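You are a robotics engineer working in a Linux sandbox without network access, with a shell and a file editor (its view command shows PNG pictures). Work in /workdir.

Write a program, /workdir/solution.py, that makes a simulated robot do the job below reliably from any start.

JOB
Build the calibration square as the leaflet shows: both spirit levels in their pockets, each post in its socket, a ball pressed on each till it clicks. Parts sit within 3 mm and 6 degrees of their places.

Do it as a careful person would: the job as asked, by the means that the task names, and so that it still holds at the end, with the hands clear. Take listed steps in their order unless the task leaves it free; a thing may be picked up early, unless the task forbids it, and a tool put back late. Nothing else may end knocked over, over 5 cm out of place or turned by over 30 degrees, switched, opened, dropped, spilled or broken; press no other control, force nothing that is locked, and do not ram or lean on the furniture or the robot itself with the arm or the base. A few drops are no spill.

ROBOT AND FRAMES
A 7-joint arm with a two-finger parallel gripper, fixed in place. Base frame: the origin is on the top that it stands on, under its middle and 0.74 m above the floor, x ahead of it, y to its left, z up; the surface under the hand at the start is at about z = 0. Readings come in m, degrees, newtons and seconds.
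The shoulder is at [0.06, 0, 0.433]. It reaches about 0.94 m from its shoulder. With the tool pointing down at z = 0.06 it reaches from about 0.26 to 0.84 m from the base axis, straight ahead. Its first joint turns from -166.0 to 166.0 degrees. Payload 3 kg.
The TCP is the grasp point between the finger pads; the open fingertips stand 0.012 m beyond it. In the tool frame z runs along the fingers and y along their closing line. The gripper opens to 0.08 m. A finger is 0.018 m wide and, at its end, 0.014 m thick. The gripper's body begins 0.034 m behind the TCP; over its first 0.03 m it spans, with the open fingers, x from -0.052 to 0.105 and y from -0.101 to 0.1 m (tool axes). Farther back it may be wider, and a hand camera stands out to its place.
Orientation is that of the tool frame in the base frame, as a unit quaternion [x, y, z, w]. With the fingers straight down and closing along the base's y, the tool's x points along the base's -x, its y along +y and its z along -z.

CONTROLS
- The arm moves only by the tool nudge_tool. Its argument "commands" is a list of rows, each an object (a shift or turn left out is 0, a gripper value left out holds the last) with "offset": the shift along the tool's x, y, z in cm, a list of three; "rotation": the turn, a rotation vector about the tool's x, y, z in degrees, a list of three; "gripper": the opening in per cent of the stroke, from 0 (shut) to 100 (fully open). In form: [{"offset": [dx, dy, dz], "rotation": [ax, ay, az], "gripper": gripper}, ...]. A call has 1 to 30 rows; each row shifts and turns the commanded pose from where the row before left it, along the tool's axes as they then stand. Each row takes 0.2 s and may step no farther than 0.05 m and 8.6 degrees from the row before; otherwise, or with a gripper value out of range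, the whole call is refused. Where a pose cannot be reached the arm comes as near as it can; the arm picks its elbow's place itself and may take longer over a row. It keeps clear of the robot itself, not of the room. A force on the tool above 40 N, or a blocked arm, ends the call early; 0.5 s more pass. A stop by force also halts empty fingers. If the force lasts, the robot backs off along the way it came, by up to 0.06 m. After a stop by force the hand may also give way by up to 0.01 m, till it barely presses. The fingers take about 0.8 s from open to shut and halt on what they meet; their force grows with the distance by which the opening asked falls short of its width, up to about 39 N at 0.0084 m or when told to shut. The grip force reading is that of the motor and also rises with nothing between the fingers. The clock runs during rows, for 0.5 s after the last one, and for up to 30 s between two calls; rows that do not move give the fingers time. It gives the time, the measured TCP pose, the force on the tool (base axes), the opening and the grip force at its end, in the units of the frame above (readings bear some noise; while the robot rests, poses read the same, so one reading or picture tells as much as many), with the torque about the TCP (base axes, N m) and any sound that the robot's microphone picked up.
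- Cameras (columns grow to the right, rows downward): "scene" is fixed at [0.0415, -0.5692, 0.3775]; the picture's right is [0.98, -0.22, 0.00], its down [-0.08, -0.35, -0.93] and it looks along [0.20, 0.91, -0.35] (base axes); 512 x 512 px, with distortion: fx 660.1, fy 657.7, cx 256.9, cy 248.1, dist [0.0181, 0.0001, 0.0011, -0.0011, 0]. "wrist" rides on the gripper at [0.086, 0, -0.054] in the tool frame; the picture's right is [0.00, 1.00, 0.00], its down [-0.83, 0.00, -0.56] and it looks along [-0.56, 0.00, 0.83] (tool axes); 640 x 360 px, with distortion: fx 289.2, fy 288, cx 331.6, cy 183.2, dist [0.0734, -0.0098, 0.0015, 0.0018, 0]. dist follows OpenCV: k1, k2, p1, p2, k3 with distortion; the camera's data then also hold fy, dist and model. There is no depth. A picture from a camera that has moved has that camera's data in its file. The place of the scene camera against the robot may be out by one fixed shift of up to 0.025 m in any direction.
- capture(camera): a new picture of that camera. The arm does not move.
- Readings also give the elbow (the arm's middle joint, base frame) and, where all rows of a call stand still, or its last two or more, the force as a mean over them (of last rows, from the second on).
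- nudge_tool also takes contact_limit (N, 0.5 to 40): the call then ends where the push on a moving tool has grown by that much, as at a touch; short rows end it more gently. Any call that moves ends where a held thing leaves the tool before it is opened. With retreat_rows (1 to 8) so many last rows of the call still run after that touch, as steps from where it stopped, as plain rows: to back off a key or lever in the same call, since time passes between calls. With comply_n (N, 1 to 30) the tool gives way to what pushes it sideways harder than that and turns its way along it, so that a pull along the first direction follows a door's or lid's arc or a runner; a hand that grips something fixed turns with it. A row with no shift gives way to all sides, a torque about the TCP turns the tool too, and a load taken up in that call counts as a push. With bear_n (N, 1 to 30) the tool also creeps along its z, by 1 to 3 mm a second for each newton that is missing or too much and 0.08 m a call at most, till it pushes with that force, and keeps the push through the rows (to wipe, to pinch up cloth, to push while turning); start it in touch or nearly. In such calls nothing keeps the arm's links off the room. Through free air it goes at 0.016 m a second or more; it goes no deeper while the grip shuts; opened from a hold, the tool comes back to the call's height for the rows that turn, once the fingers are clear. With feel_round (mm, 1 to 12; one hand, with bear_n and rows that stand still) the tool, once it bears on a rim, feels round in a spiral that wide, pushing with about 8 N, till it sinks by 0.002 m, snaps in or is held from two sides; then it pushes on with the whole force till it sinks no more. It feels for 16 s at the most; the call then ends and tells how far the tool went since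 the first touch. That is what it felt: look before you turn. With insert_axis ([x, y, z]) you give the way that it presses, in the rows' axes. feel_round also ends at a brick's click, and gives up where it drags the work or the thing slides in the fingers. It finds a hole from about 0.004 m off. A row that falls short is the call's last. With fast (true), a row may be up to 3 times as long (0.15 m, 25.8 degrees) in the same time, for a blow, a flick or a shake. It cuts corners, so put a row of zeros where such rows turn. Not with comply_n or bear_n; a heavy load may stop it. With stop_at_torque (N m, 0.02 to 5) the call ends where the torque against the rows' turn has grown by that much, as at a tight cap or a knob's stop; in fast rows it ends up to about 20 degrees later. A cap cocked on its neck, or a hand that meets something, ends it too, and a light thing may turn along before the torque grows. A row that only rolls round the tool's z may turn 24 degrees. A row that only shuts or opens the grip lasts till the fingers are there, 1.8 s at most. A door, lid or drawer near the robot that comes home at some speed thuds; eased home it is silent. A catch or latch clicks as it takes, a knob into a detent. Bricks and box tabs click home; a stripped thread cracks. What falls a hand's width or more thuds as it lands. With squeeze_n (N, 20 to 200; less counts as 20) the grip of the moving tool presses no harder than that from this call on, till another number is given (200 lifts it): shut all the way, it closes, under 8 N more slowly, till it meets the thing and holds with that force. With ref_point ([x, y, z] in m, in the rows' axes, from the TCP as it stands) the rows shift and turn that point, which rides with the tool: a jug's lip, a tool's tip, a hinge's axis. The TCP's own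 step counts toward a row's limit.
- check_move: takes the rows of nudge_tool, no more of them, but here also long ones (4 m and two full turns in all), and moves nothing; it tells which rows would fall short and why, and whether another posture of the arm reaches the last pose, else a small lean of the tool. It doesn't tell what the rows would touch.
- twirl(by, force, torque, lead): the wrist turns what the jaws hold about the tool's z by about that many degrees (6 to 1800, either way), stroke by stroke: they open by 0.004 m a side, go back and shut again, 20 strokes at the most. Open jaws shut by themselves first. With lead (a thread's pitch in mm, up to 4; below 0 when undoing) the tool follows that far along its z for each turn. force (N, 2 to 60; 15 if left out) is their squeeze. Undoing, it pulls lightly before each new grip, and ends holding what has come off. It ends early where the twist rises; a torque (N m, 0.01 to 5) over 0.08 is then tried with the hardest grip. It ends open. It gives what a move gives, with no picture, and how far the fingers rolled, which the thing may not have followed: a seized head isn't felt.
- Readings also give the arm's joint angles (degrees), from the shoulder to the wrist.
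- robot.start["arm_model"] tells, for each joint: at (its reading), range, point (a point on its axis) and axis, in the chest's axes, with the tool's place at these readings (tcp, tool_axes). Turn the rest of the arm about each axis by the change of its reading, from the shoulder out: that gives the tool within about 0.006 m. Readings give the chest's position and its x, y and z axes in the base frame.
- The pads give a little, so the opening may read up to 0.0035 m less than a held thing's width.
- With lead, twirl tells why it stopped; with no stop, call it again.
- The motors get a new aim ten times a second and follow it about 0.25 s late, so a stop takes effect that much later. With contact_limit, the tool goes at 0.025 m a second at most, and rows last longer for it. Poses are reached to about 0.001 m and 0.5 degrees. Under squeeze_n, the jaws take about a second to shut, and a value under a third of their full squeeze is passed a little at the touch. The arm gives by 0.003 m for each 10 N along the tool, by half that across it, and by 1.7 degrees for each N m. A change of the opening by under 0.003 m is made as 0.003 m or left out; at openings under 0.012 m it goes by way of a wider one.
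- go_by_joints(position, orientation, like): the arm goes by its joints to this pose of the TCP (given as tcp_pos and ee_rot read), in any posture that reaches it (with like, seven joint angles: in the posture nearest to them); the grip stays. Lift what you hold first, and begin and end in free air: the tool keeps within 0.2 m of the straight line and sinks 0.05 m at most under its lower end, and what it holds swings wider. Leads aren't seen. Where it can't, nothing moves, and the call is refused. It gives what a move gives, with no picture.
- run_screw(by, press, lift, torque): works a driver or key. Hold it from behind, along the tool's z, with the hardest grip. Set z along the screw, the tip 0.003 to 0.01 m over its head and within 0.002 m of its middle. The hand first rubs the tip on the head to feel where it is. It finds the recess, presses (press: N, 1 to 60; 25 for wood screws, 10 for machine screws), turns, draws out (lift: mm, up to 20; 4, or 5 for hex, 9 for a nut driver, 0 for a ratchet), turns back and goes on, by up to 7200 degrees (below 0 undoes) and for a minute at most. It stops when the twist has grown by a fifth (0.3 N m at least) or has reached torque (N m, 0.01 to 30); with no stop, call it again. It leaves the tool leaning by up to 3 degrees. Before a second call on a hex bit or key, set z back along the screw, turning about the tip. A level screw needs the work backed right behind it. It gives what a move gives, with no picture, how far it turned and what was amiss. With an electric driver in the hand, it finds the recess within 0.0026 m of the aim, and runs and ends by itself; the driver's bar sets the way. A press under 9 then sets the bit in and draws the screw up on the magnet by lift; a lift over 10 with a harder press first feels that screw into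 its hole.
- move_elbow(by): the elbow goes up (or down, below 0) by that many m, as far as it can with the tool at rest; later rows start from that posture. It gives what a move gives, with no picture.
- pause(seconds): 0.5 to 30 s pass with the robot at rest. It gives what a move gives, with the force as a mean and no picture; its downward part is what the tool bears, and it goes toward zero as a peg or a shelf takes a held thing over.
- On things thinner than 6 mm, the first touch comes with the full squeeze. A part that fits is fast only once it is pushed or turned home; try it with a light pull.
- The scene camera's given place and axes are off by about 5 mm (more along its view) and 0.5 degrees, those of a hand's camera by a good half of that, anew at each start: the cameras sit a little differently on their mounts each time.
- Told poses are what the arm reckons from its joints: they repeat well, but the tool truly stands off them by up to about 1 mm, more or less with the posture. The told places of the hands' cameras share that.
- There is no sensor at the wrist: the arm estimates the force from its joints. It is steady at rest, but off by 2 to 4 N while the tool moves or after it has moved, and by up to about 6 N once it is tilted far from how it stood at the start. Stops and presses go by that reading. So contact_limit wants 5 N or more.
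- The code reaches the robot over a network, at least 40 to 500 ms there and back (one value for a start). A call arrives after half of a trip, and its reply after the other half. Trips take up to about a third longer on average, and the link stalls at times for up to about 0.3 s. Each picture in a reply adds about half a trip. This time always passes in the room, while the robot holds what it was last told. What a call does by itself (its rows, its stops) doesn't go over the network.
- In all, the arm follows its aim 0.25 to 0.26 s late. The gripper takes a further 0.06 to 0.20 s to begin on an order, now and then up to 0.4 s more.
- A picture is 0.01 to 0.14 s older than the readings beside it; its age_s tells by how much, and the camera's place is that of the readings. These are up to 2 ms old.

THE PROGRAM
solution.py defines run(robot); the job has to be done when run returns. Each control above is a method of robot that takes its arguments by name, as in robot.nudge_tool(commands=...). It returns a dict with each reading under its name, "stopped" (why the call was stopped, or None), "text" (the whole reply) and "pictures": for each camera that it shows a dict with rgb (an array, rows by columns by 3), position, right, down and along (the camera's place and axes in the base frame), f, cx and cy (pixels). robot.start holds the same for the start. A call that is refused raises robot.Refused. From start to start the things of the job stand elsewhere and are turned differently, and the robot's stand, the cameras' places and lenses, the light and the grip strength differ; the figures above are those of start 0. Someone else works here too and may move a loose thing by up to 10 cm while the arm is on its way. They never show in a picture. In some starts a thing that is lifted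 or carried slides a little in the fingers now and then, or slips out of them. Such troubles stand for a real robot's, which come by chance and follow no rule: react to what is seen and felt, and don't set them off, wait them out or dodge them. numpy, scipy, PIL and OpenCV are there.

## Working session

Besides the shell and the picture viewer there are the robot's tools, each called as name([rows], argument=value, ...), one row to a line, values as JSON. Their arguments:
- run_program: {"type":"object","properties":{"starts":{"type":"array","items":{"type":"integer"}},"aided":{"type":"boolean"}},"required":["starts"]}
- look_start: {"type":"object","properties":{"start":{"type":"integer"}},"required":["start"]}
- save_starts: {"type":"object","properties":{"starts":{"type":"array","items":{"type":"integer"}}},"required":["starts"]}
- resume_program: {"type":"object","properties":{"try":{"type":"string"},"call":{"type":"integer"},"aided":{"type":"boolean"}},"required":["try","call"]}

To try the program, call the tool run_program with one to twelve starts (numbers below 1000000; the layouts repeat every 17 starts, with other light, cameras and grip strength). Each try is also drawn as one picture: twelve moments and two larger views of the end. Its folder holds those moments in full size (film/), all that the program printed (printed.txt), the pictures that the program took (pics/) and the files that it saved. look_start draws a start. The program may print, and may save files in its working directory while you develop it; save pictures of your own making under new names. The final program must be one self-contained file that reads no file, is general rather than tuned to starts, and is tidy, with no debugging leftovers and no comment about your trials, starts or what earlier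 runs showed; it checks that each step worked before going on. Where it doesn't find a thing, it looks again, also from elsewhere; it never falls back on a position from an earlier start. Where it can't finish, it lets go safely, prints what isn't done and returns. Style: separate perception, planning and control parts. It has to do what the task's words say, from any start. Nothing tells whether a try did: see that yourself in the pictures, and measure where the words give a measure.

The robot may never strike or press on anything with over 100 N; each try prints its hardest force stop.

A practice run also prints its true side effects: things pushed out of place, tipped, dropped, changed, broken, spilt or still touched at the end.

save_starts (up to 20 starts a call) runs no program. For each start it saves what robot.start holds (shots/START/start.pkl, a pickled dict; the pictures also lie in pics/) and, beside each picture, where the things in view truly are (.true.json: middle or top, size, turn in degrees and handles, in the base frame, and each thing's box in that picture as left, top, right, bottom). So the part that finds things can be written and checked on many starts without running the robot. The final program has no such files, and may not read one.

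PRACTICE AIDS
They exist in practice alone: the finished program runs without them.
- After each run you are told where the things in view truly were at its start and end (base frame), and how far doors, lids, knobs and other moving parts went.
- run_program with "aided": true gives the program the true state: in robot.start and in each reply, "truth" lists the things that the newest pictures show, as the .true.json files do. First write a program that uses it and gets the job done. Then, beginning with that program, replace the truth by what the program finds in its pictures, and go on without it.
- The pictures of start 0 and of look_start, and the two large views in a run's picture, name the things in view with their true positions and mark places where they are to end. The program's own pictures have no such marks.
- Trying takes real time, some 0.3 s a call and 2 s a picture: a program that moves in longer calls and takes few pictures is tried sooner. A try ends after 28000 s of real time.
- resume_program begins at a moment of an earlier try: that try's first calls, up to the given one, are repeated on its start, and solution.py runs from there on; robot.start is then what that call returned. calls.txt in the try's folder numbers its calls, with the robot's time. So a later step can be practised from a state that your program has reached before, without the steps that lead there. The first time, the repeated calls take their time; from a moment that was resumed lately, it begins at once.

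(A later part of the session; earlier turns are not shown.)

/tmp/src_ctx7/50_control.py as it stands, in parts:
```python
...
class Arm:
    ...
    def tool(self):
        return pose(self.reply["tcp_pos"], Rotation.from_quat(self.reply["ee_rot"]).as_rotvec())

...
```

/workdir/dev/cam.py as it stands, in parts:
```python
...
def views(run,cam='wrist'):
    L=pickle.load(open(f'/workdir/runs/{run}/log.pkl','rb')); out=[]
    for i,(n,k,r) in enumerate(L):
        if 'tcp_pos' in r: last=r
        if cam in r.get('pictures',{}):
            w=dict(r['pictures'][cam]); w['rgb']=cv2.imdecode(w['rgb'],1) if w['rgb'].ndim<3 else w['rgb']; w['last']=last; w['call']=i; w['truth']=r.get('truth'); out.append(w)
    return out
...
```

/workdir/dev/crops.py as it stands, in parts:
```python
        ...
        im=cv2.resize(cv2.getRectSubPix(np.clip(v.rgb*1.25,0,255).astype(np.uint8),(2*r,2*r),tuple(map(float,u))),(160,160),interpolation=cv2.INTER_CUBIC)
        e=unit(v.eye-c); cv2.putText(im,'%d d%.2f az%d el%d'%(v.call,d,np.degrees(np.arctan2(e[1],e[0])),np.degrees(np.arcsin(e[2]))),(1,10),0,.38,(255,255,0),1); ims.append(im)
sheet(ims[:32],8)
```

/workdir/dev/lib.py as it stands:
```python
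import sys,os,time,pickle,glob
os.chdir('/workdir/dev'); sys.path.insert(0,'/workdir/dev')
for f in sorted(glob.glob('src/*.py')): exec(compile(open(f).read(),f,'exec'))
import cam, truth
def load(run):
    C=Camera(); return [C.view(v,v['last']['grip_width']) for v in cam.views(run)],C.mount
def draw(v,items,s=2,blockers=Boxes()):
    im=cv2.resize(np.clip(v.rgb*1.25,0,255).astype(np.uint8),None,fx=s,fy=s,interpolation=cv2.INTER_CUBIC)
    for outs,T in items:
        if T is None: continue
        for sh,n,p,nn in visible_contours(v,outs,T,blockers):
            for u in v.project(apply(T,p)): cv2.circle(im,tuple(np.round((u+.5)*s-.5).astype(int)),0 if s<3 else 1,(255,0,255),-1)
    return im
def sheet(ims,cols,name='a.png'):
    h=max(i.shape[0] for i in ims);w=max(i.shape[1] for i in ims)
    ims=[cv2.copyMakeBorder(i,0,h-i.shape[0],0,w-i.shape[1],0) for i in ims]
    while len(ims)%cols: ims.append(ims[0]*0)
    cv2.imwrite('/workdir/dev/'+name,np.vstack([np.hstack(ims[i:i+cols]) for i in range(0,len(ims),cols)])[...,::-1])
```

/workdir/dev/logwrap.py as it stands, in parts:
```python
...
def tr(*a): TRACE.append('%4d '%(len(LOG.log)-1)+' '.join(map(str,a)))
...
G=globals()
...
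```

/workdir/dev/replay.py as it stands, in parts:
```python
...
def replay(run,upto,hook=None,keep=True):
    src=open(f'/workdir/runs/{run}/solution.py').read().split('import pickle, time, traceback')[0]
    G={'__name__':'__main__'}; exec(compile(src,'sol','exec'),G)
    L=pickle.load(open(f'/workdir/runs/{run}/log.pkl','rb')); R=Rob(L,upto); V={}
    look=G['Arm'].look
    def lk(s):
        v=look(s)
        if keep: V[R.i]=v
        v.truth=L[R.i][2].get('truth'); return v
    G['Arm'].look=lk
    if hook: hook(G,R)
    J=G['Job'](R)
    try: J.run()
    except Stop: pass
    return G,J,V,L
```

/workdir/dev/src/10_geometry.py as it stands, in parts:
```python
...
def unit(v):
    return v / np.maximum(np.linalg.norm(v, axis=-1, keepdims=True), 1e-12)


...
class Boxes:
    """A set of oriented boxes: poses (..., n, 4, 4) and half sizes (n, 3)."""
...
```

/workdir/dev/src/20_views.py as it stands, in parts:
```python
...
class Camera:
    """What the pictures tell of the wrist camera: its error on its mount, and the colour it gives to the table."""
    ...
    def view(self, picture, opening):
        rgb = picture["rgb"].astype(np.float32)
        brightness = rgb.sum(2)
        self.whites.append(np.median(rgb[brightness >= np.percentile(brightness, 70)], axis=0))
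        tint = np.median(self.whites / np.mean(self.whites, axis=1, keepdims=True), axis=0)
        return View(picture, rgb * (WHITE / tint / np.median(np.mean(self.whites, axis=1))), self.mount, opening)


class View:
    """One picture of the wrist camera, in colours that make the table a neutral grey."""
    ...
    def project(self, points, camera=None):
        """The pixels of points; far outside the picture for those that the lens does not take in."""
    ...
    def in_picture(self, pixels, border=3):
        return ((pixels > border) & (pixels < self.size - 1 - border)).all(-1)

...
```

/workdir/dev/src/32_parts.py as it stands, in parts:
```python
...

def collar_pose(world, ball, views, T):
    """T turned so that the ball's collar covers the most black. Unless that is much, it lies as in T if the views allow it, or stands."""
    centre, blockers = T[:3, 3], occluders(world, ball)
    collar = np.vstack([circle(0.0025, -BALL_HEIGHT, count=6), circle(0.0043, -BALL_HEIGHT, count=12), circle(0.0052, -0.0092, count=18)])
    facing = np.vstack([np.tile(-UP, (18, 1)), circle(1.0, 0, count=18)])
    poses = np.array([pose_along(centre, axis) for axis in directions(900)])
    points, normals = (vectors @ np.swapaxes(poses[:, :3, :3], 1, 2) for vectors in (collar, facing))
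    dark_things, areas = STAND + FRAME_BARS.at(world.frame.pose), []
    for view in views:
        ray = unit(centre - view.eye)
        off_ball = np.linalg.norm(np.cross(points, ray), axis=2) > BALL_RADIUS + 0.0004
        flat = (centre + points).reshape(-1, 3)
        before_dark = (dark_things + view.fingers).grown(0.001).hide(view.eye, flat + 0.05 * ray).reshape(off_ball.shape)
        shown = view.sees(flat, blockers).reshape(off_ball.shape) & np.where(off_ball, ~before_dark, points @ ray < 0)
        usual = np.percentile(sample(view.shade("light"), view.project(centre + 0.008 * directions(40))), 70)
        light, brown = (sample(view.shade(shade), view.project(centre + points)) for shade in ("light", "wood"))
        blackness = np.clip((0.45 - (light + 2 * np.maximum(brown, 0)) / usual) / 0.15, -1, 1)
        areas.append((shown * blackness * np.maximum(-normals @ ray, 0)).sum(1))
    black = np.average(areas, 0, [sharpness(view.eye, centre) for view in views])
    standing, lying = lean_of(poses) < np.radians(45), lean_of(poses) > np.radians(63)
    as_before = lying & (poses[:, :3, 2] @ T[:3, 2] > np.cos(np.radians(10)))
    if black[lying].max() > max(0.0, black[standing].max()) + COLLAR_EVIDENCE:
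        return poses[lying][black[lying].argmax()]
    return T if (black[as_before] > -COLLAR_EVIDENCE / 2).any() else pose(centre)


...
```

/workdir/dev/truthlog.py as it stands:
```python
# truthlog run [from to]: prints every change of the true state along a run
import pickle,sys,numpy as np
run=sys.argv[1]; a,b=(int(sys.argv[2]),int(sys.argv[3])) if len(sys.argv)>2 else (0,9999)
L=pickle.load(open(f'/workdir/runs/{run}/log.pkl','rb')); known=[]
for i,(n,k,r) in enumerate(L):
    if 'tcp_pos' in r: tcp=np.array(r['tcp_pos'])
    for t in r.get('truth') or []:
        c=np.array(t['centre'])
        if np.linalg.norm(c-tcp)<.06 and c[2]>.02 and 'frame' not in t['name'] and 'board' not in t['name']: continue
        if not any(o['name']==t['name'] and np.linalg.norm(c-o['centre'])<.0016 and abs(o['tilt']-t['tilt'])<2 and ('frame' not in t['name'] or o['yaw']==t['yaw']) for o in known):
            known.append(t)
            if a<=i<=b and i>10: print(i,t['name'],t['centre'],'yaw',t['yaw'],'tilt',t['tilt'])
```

View /workdir/dev/a.png

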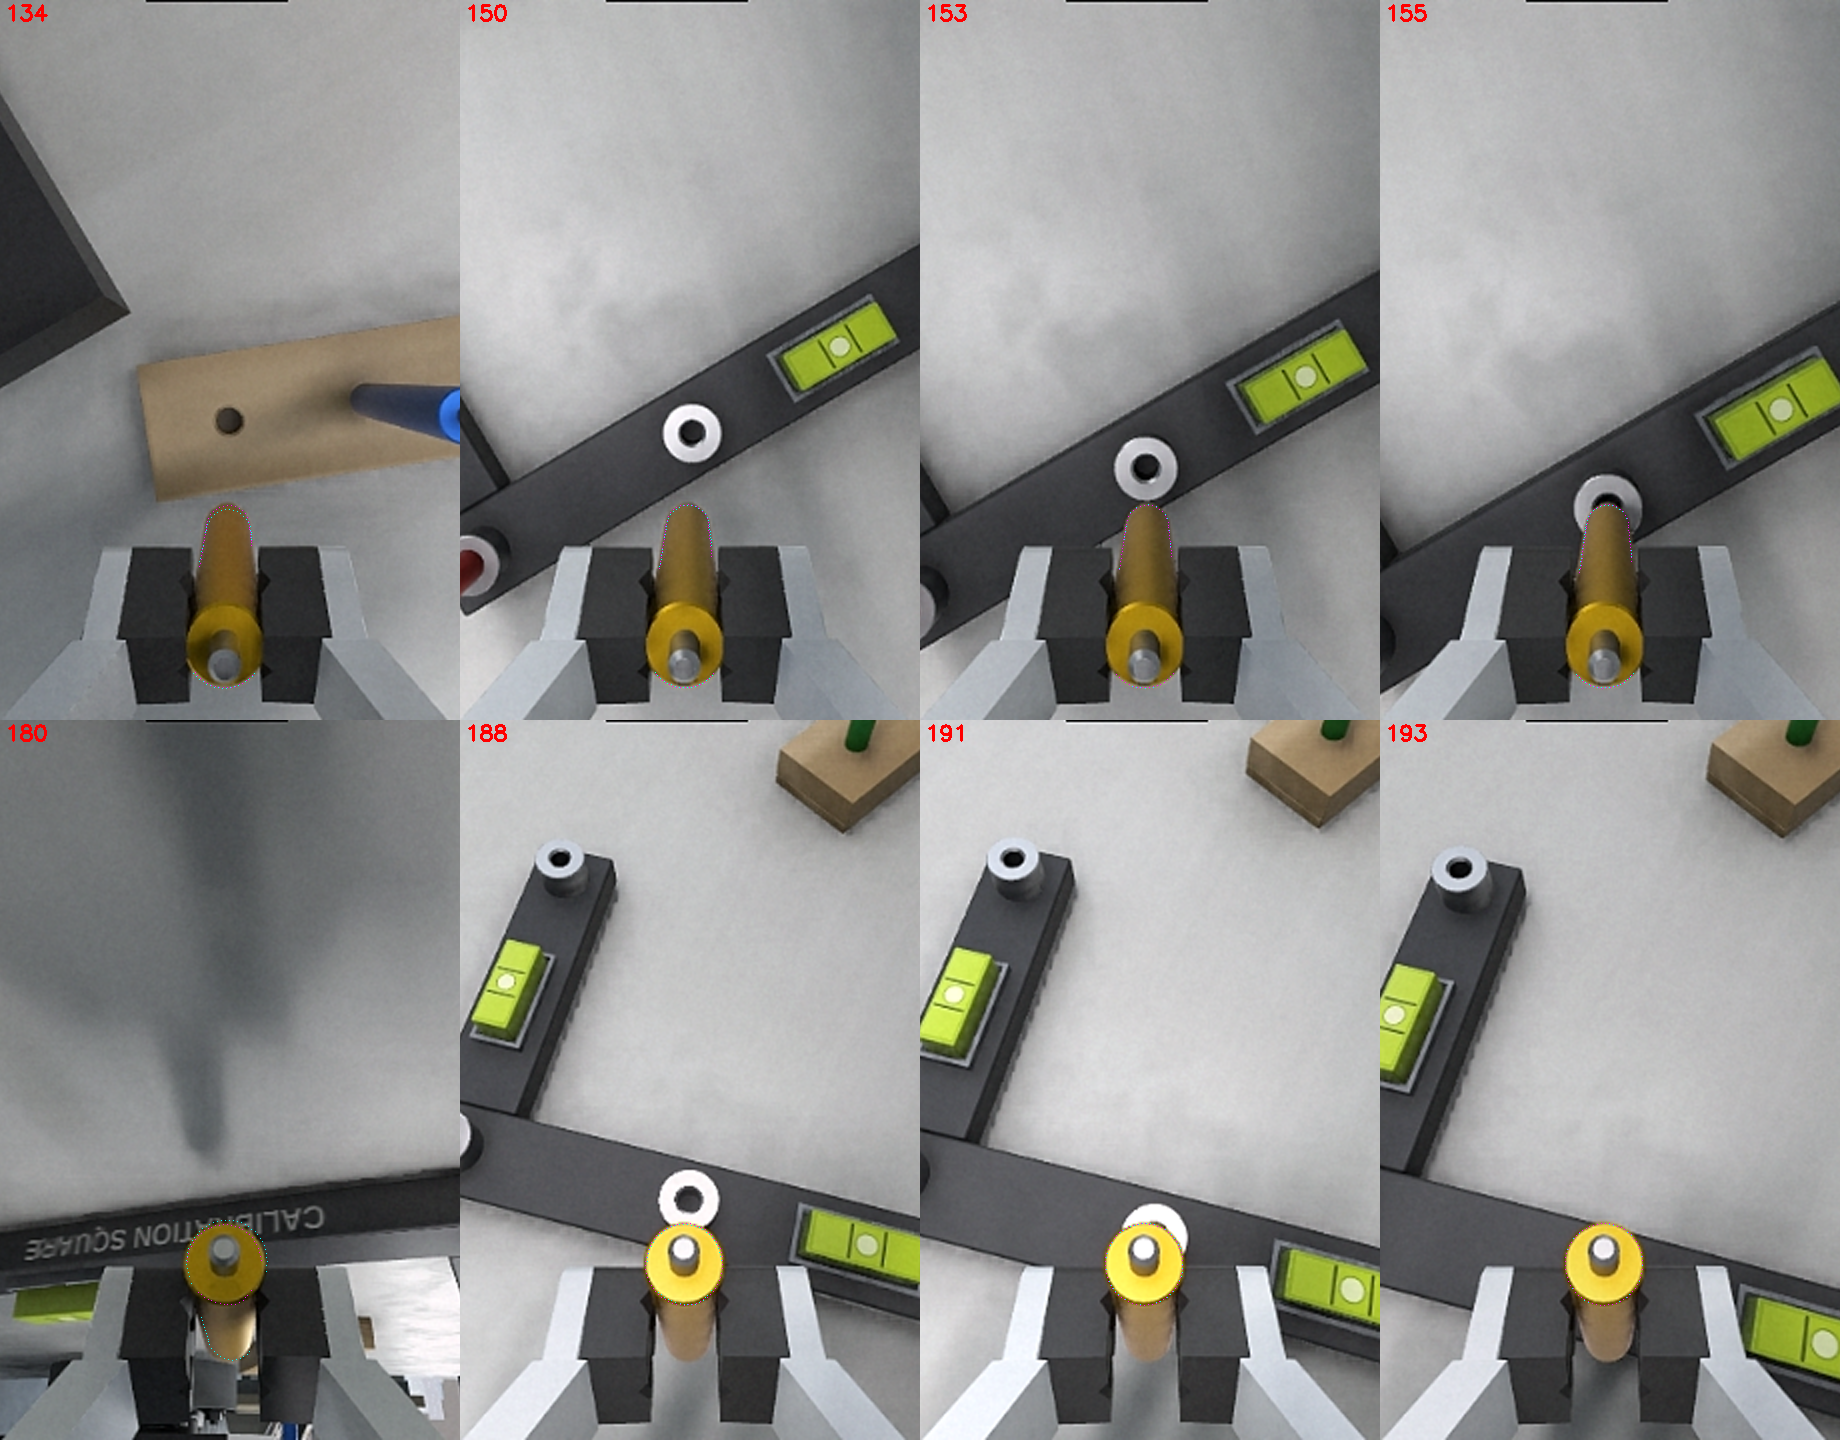

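```bash
cd /workdir/dev; for f in h0 h1 h2; do echo "## $f"; cat $f.py; done; ls -la /tmp/h*.pkl /tmp/hold* 2>/dev/null | head -20
```

```text
## h0
# collects (view, hold before, truth) for every fit_hold of some runs
import sys,pickle,io,contextlib,numpy as np,replay
for run in sys.argv[1:]:
    rows=[]
    def hook(G,R):
        f=G['fit_hold']
        def g(v,h):
            r=f(v,h); rows.append(dict(call=R.i,name=h.part.name,kind=h.part.kind,colour=h.part.colour,offset=h.offset.copy(),got=r.pose,support=r.support,mount=v.mount.copy(),truth=R.L[R.i][2].get('truth'))); return r
        G['fit_hold']=g
    with contextlib.redirect_stdout(io.StringIO()): replay.replay(run,430,hook,False)
    pickle.dump(rows,open(f'/tmp/holds_{run}.pkl','wb')); print(run,len(rows))
## h1
from lib import *
np.set_printoptions(precision=1,suppress=True,linewidth=170)
W=World(); rng=np.random.default_rng(0)
for run in sys.argv[1:]:
    rows=pickle.load(open(f'/tmp/holds_{run}.pkl','rb')); C=Camera(); R={r['call']:r for r in rows}; E=[]; t0=time.time()
    for p in cam.views(run):
        v=C.view(p,p['last']['grip_width'])
        if p['call'] not in R: continue
        r=R[p['call']]; C.mount[:]=r['mount']; part=[q for q in W.parts if q.name==r['name']][0]
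        c=np.array([0,0,(POST_LENGTH[part.colour]+PIN-SPIGOT)/2 if part.kind=='post' else 0])
        tc=[np.array(t['centre']) for t in r['truth'] if r['name'] in t['name'] and np.linalg.norm(np.array(t['centre'])-v.tool[:3,3])<.08]
        if not tc: continue
        tc=min(tc,key=lambda x:np.linalg.norm(x-v.tool[:3,3])); tl=apply(inverse(v.tool),tc)
        f=fit_hold(v,Hold(part,r['offset'])); eo=(apply(r['got'],c)-tl)*1e3; en=(apply(f.pose,c)-tl)*1e3
        s=rng.uniform(.002,.018 if part.kind=='post' else .007)
        g=fit_hold(v,Hold(part,f.pose@pose(s*UP))); eg=(apply(g.pose,c)-apply(f.pose,c))*1e3
        E.append([np.linalg.norm(x) for x in (eo,en,eg)]+[f.support])
        if np.linalg.norm(en-eo)>.7 or np.linalg.norm(en)>2.7 or np.linalg.norm(eg)>1.5:
            if len(E)<45 or np.linalg.norm(en)>2.7: print(' ',p['call'],r['name'],'old %.2f'%r['support'],eo,'new %.2f'%f.support,en,'slid %.0f: %.2f'%(s*1e3,g.support),eg)
    E=np.array(E); print(run,len(E),'mean',E.mean(0),'max',E.max(0),'minsup %.2f'%E[:,3].min(),'%.2fs'%((time.time()-t0)/len(E)/2))
## h2
from lib import *
np.set_printoptions(precision=1,suppress=True,linewidth=170)
run=sys.argv[1]; calls=[int(a) for a in sys.argv[2:]]; W=World()
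R={r['call']:r for r in pickle.load(open(f'/tmp/holds_{run}.pkl','rb'))}; C=Camera(); ims=[]
for p in cam.views(run):
    v=C.view(p,p['last']['grip_width'])
    if p['call'] not in calls: continue
    r=R[p['call']]; C.mount[:]=r['mount']; part=[q for q in W.parts if q.name==r['name']][0]
    t=min((t for t in r['truth'] if r['name'] in t['name']),key=lambda t:np.linalg.norm(np.array(t['centre'])-v.tool[:3,3]))
    f=fit_hold(v,Hold(part,r['offset']))
    print(p['call'],'truth',apply(inverse(v.tool),t['centre'])*1e3,'tilt',t['tilt'],'| before',r['offset'][:3,3]*1e3,'| old',r['got'][:3,3]*1e3,'%.0f'%np.degrees(lean_of(v.tool@r['got'])),'| new',f.pose[:3,3]*1e3,'%.0f sup %.2f'%(np.degrees(lean_of(v.tool@f.pose)),f.support))
    u=(v.project(v.tool[:3,3])*3).astype(int)
    for T in (r['offset'],r['got'],f.pose): ims.append(draw(v,[(part.outlines[:1],v.tool@T)],3)[max(0,u[1]-200):u[1]+200,u[0]-200:u[0]+200])
sheet(ims,3)
-rw-r--r-- 1 agent agent  88383 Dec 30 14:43 /tmp/holds_016_start0.pkl
-rw-r--r-- 1 agent agent  88383 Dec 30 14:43 /tmp/holds_016_start0.pkl
-rw-r--r-- 1 agent agent 107791 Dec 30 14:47 /tmp/holds_016_start1.pkl
-rw-r--r-- 1 agent agent 107791 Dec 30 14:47 /tmp/holds_016_start1.pkl
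-rw-r--r-- 1 agent agent 111947 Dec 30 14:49 /tmp/holds_016_start2.pkl
-rw-r--r-- 1 agent agent 111947 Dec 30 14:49 /tmp/holds_016_start2.pkl
-rw-r--r-- 1 agent agent  92613 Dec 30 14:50 /tmp/holds_016_start3.pkl
-rw-r--r-- 1 agent agent  92613 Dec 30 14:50 /tmp/holds_016_start3.pkl
-rw-r--r-- 1 agent agent  93006 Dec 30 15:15 /tmp/holds_018_start10.pkl
-rw-r--r-- 1 agent agent  93006 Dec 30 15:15 /tmp/holds_018_start10.pkl
-rw-r--r-- 1 agent agent  91740 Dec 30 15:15 /tmp/holds_018_start11.pkl
-rw-r--r-- 1 agent agent  91740 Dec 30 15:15 /tmp/holds_018_start11.pkl
-rw-r--r-- 1 agent agent  98547 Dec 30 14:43 /tmp/holds_018_start6.pkl
-rw-r--r-- 1 agent agent  98547 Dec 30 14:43 /tmp/holds_018_start6.pkl
-rw-r--r-- 1 agent agent  93532 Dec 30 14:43 /tmp/holds_018_start7.pkl
-rw-r--r-- 1 agent agent  93532 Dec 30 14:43 /tmp/holds_018_start7.pkl
-rw-r--r-- 1 agent agent 102709 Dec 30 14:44 /tmp/holds_018_start8.pkl
-rw-r--r-- 1 agent agent 102709 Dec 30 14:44 /tmp/holds_018_start8.pkl
-rw-r--r-- 1 agent agent 265854 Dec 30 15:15 /tmp/holds_018_start9.pkl
-rw-r--r-- 1 agent agent 265854 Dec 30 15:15 /tmp/holds_018_start9.pkl
```

```bash
cd /workdir/dev; cat > hs.py <<'E'
# collects hold sequences (pre-grip view, views with the part in hand, truth) -> /tmp/hs_RUN.pkl
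from lib import *
import replay as R_, io, contextlib
def pack(v):
    im=np.clip(v.rgb*.8+.5,0,255).astype(np.uint8); im[:60]=0; im[:,:170]=0; im[:,490:]=0
    return dict(png=cv2.imencode('.png',im)[1],mount=v.mount.copy(),fingers=(v.fingers.poses,v.fingers.halves),**{a:getattr(v,a) for a in('told','focal','centre','dist','size','tool')})
def unpack(x):
    v=View.__new__(View); v.__dict__.update(x); v.rgb=cv2.imdecode(x['png'],1).astype(np.float32)/.8; v.fingers=Boxes(*x['fingers']); v.shades={}; return v
def collect(run):
    seqs=[]; cur={}
    def hook(G,R):
        f=G['fit_hold']; tr=G['track']
        def track(w,t,v): cur['pre']=v[-1]; return tr(w,t,v)
        def g(v,h):
            if cur.get('hold') is not h: cur['hold']=h; seqs.append(dict(run=run,name=h.part.name,offset=h.offset.copy(),pre=pack(cur['pre']),looks=[]))
            r=f(v,h); t=[t for t in v.truth or [] if h.part.name in t['name'] and np.linalg.norm(np.array(t['centre'])-v.tool[:3,3])<.07]
            seqs[-1]['looks'].append(dict(call=R.i,view=pack(v),got=r.pose,truth=min(t,key=lambda t:np.linalg.norm(np.array(t['centre'])-v.tool[:3,3])) if t else None)); return r
        G['fit_hold']=g; G['track']=track
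    try:
        with contextlib.redirect_stdout(io.StringIO()): R_.replay(run,700,hook,False)
    except AssertionError as e: print(run,e)
    pickle.dump(seqs,open(f'/tmp/hs_{run}.pkl','wb')); return len(seqs)
if __name__=='__main__':
    from multiprocessing import Pool
    print(Pool(2,maxtasksperchild=1).map(collect,sys.argv[1:],1))
E
OMP_NUM_THREADS=1 python hs.py $(cd ../runs; ls -d 023* 022* 021* 020*) > /tmp/hs.log 2>&1; cat /tmp/hs.log
```

```text
Still running in the background as job /tmp/bash_jobs.1000/fd5974746905 (pid 10519).
```

```bash
cd /workdir/runs; awk '$1>=262' 023_start35/trace.txt | grep -v "sits_at\|fit_hold\|track .* n[12]" | cut -c1-150 | head -90
```

```text
 266 track green post n3 sup 0.87 seen 0.90 d [ 0.2 -0.2 -0.2] turn [ 0.1 -0.1  0. ] 
 269 _insert off [ 0.1 -1.3  0.4] F [-0.6  2.7  7.8] 
 272 put done ball c0.3 at [0.324 0.015 0.098] yaw 166 tilt 14 open 26 rise 14 -> the ball on the green post 
 272 plan_pick ball c0.1 at [0.543 0.327 0.015] yaw -150 tilt 8 open 27 rise 8 -> None 
 281 track ball n3 sup 0.57 seen 1.00 d [ 0.1 -0.5  0. ] turn [0. 0. 0.] 
 284 take done width 17.8 
 299 track yellow post n3 sup 0.87 seen 0.78 d [ 1.2 -0.3 -0.8] turn [ 0.6  0.  -0. ] 
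 303 _insert off [ 0.4 -0.4  1.2] F [-0.8 -0.6 14.4] 
 306 put done ball c0.2 at [0.351 0.137 0.117] yaw 166 tilt 8 open 26 rise 8 -> the ball on the yellow post 
 306 plan_pick ball c1.2 at [0.765 0.31  0.027] yaw 15 tilt 8 open 27 rise 8 -> None 
 315 track ball n3 sup 0.70 seen 1.00 d [0.5 0.1 0.8] turn [0. 0. 0.] 
 318 take done width 17.5 
 327 put SETBACK the arm stopped on its way: the held thing left the tool; the commanded pose is now the measured one
 335 update_world 4 views missing [] (5s)
 335 plan_pick ball c0.0 at [0.663 0.257 0.014] yaw -60 tilt 0 open 27 rise 0 -> None 
 342 take SETBACK the ball is turned otherwise than it seemed
 343 plan_pick ball c1.3 at [0.661 0.259 0.017] yaw 116 tilt -20 open 27 rise 20 -> None (45s)
 350 take SETBACK the ball is turned otherwise than it seemed
 351 plan_pick ball c0.3 at [0.662 0.258 0.013] yaw -120 tilt 0 open 27 rise 0 -> None 
 357 take SETBACK the ball is turned otherwise than it seemed
 358 plan_pick ball c2.5 at [0.66  0.26  0.018] yaw -63 tilt 36 open 27 rise 36 -> None (45s)
 366 track ball n3 sup 0.54 seen 1.00 d [ 0.2 -0.8  0.2] turn [0. 0. 0.] 
 369 take done width 17.8 
 386 _insert off [-0.5 -0.6 -0. ] F [-0.4 -0.4  1.3] 
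 388 put done ball c30.3 at [0.495 0.31  0.017] yaw -45 tilt -8 open 26 rise 8 -> a free spot on the table 
 396 update_world 4 views missing [] 
 396 plan_pick ball c0.0 at [0.497 0.31  0.014] yaw -120 tilt 0 open 27 rise 0 -> None 
 405 track ball n3 sup 0.63 seen 1.00 d [ 0.3  0.5 -0.6] turn [0. 0. 0.] 
 409 take done width 19.8 
 422 track blue post n3 sup 0.94 seen 0.99 d [ 0.1 -0.1  0.6] turn [-0.2 -0.1 -0. ] 
 453 _insert SETBACK the ball did not click
 453 put SETBACK the ball did not click
 461 update_world 4 views missing [] 
 471 track blue post n3 sup 0.97 seen 0.84 d [ 0.   0.3 -0.4] turn [ 0. -0.  0.] 
 481 _insert SETBACK the ball did not click
 481 put SETBACK the ball did not click
 489 update_world 4 views missing [] 
 505 _insert off [-0.1 -1.1 -0.2] F [0.3 0.5 0.2] 
 507 put done ball c0.2 at [0.494 0.312 0.026] yaw 135 tilt 0 open 26 rise 0 -> a free spot on the table 
 515 forget ball 
 515 update_world 4 views missing [] (5s)
 515 plan_pick ball c0.0 at [0.528 0.286 0.014] yaw -135 tilt 0 open 27 rise 0 -> None 
 524 track ball n3 sup 0.64 seen 1.00 d [ 0.4  0.1 -0.5] turn [0. 0. 0.] 
 527 take done width 19.5 
 536 track blue post n3 sup 0.97 seen 0.98 d [-0.1 -0.  -0.1] turn [ 0.  -0.1 -0. ] 
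 557 _insert SETBACK the ball did not go in
 557 put SETBACK the ball did not go in
 566 update_world 4 views missing [] 
 578 track blue post n3 sup 0.90 seen 0.98 d [ 0.3  0.  -0.2] turn [0.  0.1 0. ] 
 599 _insert SETBACK the ball did not go in
 599 put SETBACK the ball did not go in
 608 update_world 4 views missing [] 
 624 _insert off [ 0.3 -0.6  0.2] F [-0.3 -2.3 -0.4] 
 626 put done ball c0.6 at [0.494 0.308 0.016] yaw -120 tilt 0 open 26 rise 0 -> a free spot on the table 
 634 update_world 4 views missing [] 
 634 plan_pick ball c0.1 at [0.494 0.306 0.016] yaw 45 tilt -8 open 27 rise 8 -> None 
 643 track ball n3 sup 0.59 seen 1.00 d [-1.1 -1.4 -1.7] turn [0. 0. 0.] 
 646 take done width 19.8 
 661 track blue post n3 sup 0.96 seen 0.90 d [ 0.8  0.  -0.6] turn [0.2 0.  0. ] 
 682 _insert SETBACK the ball did not go in
 682 put SETBACK the ball did not go in
 691 update_world 4 views missing [] 
 703 track blue post n3 sup 0.95 seen 1.00 d [0.2 0.  0.2] turn [0.1 0.  0. ] 
 724 _insert SETBACK the ball did not go in
 724 put SETBACK the ball did not go in
 733 update_world 4 views missing [] 
 749 _insert off [ 0.2 -0.7  0.4] F [ 0.1 -1.2  0.5] 
 751 put done ball c0.2 at [0.576 0.228 0.017] yaw -15 tilt -8 open 26 rise 8 -> a free spot on the table 
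 759 update_world 4 views missing [] 
 759 plan_pick ball c0.1 at [0.574 0.227 0.016] yaw 165 tilt 8 open 27 rise 8 -> None 
 768 track ball n3 sup 0.57 seen 1.00 d [ 0.7 -0.2 -1.3] turn [0. 0. 0.] 
 771 take done width 19.5 
 783 track blue post n3 sup 0.90 seen 0.83 d [ 0.8  0.3 -0.6] turn [ 0.3  0.1 -0. ] 
 804 _insert SETBACK the ball did not go in
 804 put SETBACK the ball did not go in
 813 update_world 4 views missing [] 
 821 update_world 4 views missing [] 
 842 _insert off [ 0.4 -0.9  0.6] F [1.1 0.2 1.2] 
 844 put done ball c0.6 at [0.495 0.308 0.017] yaw -135 tilt 15 open 26 rise 15 -> a free spot on the table 
```

```bash
cd /workdir/dev; python truthlog.py 023_start35 320 850 | grep ball; cat > bc.py <<'E'
# bc.py run x y first last: crops of the ball at a place
from lib import *
run=sys.argv[1]; C=Camera(); A=np.array(list(map(float,sys.argv[2:]))).reshape(-1,4); ims=[]
for p in cam.views(run):
    v=C.view(p,p['last']['grip_width'])
    for x,y,a,b in A:
        c=np.array([x,y,.01])
        if a<=p['call']<=b and v.in_picture(v.project(c),8):
            d=np.linalg.norm(v.eye-c); u=v.project(c); r=int(290*.02/d)+1
            im=cv2.resize(cv2.getRectSubPix(np.clip(v.rgb*1.25,0,255).astype(np.uint8),(2*r,2*r),tuple(map(float,u))),(160,160),interpolation=cv2.INTER_CUBIC)
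            e=unit(v.eye-c); cv2.putText(im,'%d d%.2f az%d el%d'%(p['call'],d,np.degrees(np.arctan2(e[1],e[0])),np.degrees(np.arcsin(e[2]))),(1,10),0,.38,(255,255,0),1); ims.append(im)
sheet(ims[:40],8)
E
OMP_NUM_THREADS=1 python bc.py 023_start35 .661 .258 328 367 .496 .31 389 410 .528 .286 508 525 .494 .306 627 644
```

```text
326 marker ball [0.603, 0.256, 0.029] yaw 163.0 tilt 91
327 marker ball [0.661, 0.255, 0.01] yaw 22.0 tilt 117
328 marker ball [0.663, 0.256, 0.01] yaw 22.0 tilt 117
384 marker ball [0.493, 0.31, 0.017] yaw 47.0 tilt 75
386 marker ball [0.493, 0.311, 0.009] yaw 47.0 tilt 75
387 marker ball [0.497, 0.311, 0.009] yaw 50.0 tilt 65
506 marker ball [0.53, 0.285, 0.009] yaw -22.0 tilt 65
507 marker ball [0.528, 0.285, 0.009] yaw -33.0 tilt 63
622 marker ball [0.495, 0.308, 0.02] yaw -19.0 tilt 61
624 marker ball [0.495, 0.308, 0.012] yaw -20.0 tilt 61
625 marker ball [0.495, 0.307, 0.009] yaw -24.0 tilt 63
747 marker ball [0.573, 0.229, 0.019] yaw -95.0 tilt 56
749 marker ball [0.574, 0.229, 0.011] yaw -95.0 tilt 56
750 marker ball [0.574, 0.226, 0.009] yaw -80.0 tilt 65
769 marker ball [0.575, 0.228, 0.009] yaw -79.0 tilt 66
840 marker ball [0.495, 0.308, 0.02] yaw -15.0 tilt 68
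842 marker ball [0.495, 0.308, 0.012] yaw -15.0 tilt 68
843 marker ball [0.488, 0.302, 0.009] yaw -97.0 tilt 63
```

View /workdir/dev/a.png

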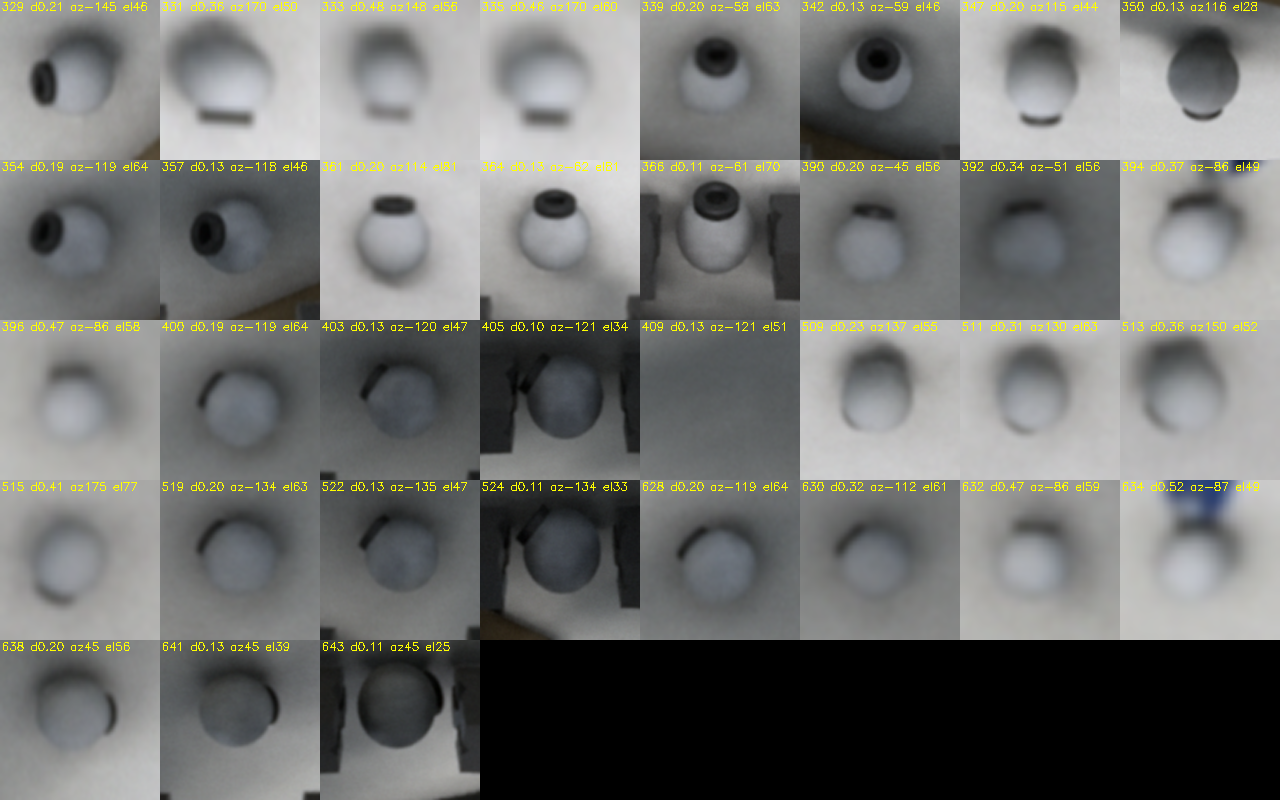

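```bash
cd /workdir/dev; cat > cs.py <<'E'
# collects every collar_pose call with truth -> /tmp/cs_RUN.pkl
from lib import *
import replay as R_, io, contextlib
def pack(v,c):
    u=v.project(c).astype(int); r=int(290*.04/np.linalg.norm(v.eye-c))+6; a=np.maximum(u-r,0)
    return dict(at=a,crop=v.rgb[a[1]:u[1]+r,a[0]:u[0]+r].astype(np.float16),mount=v.mount.copy(),fingers=(v.fingers.poses,v.fingers.halves),**{k:getattr(v,k) for k in('told','focal','centre','dist','size','tool')})
def unpack(x):
    v=View.__new__(View); v.__dict__.update(x); v.rgb=x['crop'].astype(np.float32); v.centre=x['centre']-x['at']; v.size=np.array(v.rgb.shape[1::-1]); v.fingers=Boxes(*x['fingers']); v.shades={}; return v
def collect(run):
    rows=[]
    def hook(G,R):
        f=G['collar_pose']
        def g(w,b,V,T):
            r=f(w,b,V,T); c=T[:3,3]
            t=[t for v in V for t in v.truth or [] if 'marker' in t['name'] and np.linalg.norm(np.array(t['centre'])-c)<.009]
            if t: rows.append(dict(run=run,call=R.i,T=T.copy(),got=r,truth=t[0],views=[pack(v,c) for v in V],k=w.things.index(b),poses=[x.pose for x in w.things]))
            return r
        G['collar_pose']=g
    try:
        with contextlib.redirect_stdout(io.StringIO()): R_.replay(run,900,hook,False)
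    except Exception as e: print(run,repr(e)[:80])
    pickle.dump(rows,open(f'/tmp/cs_{run}.pkl','wb')); return len(rows),sum(r['truth']['tilt']>45 for r in rows)
if __name__=='__main__':
    from multiprocessing import Pool
    print(Pool(2,maxtasksperchild=1).map(collect,sys.argv[1:],1))
E
ls /tmp/hs_*.pkl | wc -l
```

```text
12
```

```bash
cat /tmp/hs.log | tail -5; ls /tmp/hs_*.pkl | wc -l; cat /tmp/bash_jobs.1000/fd5974746905/rc 2>/dev/null; cd /workdir/dev; wc -l src/*.py; ls /workdir/runs | tail -30
```

```text
27
   437 src/10_geometry.py
   234 src/20_views.py
   127 src/30_finding.py
   320 src/32_parts.py
   130 src/34_tracking.py
   133 src/40_planning.py
    77 src/42_looking.py
   264 src/44_grasping.py
   109 src/50_control.py
   183 src/52_hand.py
   137 src/60_job.py
  2151 total
020_start2
020_start35
020_start37
020_start38
020_start40
020_start5
021_start35
021_start40
021_start41
021_start42
021_start43
021_start44
021_start45
021_start5
022_start46
022_start47
022_start48
022_start49
022_start50
022_start51
022_start52
022_start53
023_start16
023_start2
023_start35
023_start38
023_start42
023_start43
023_start44
023_start5
```

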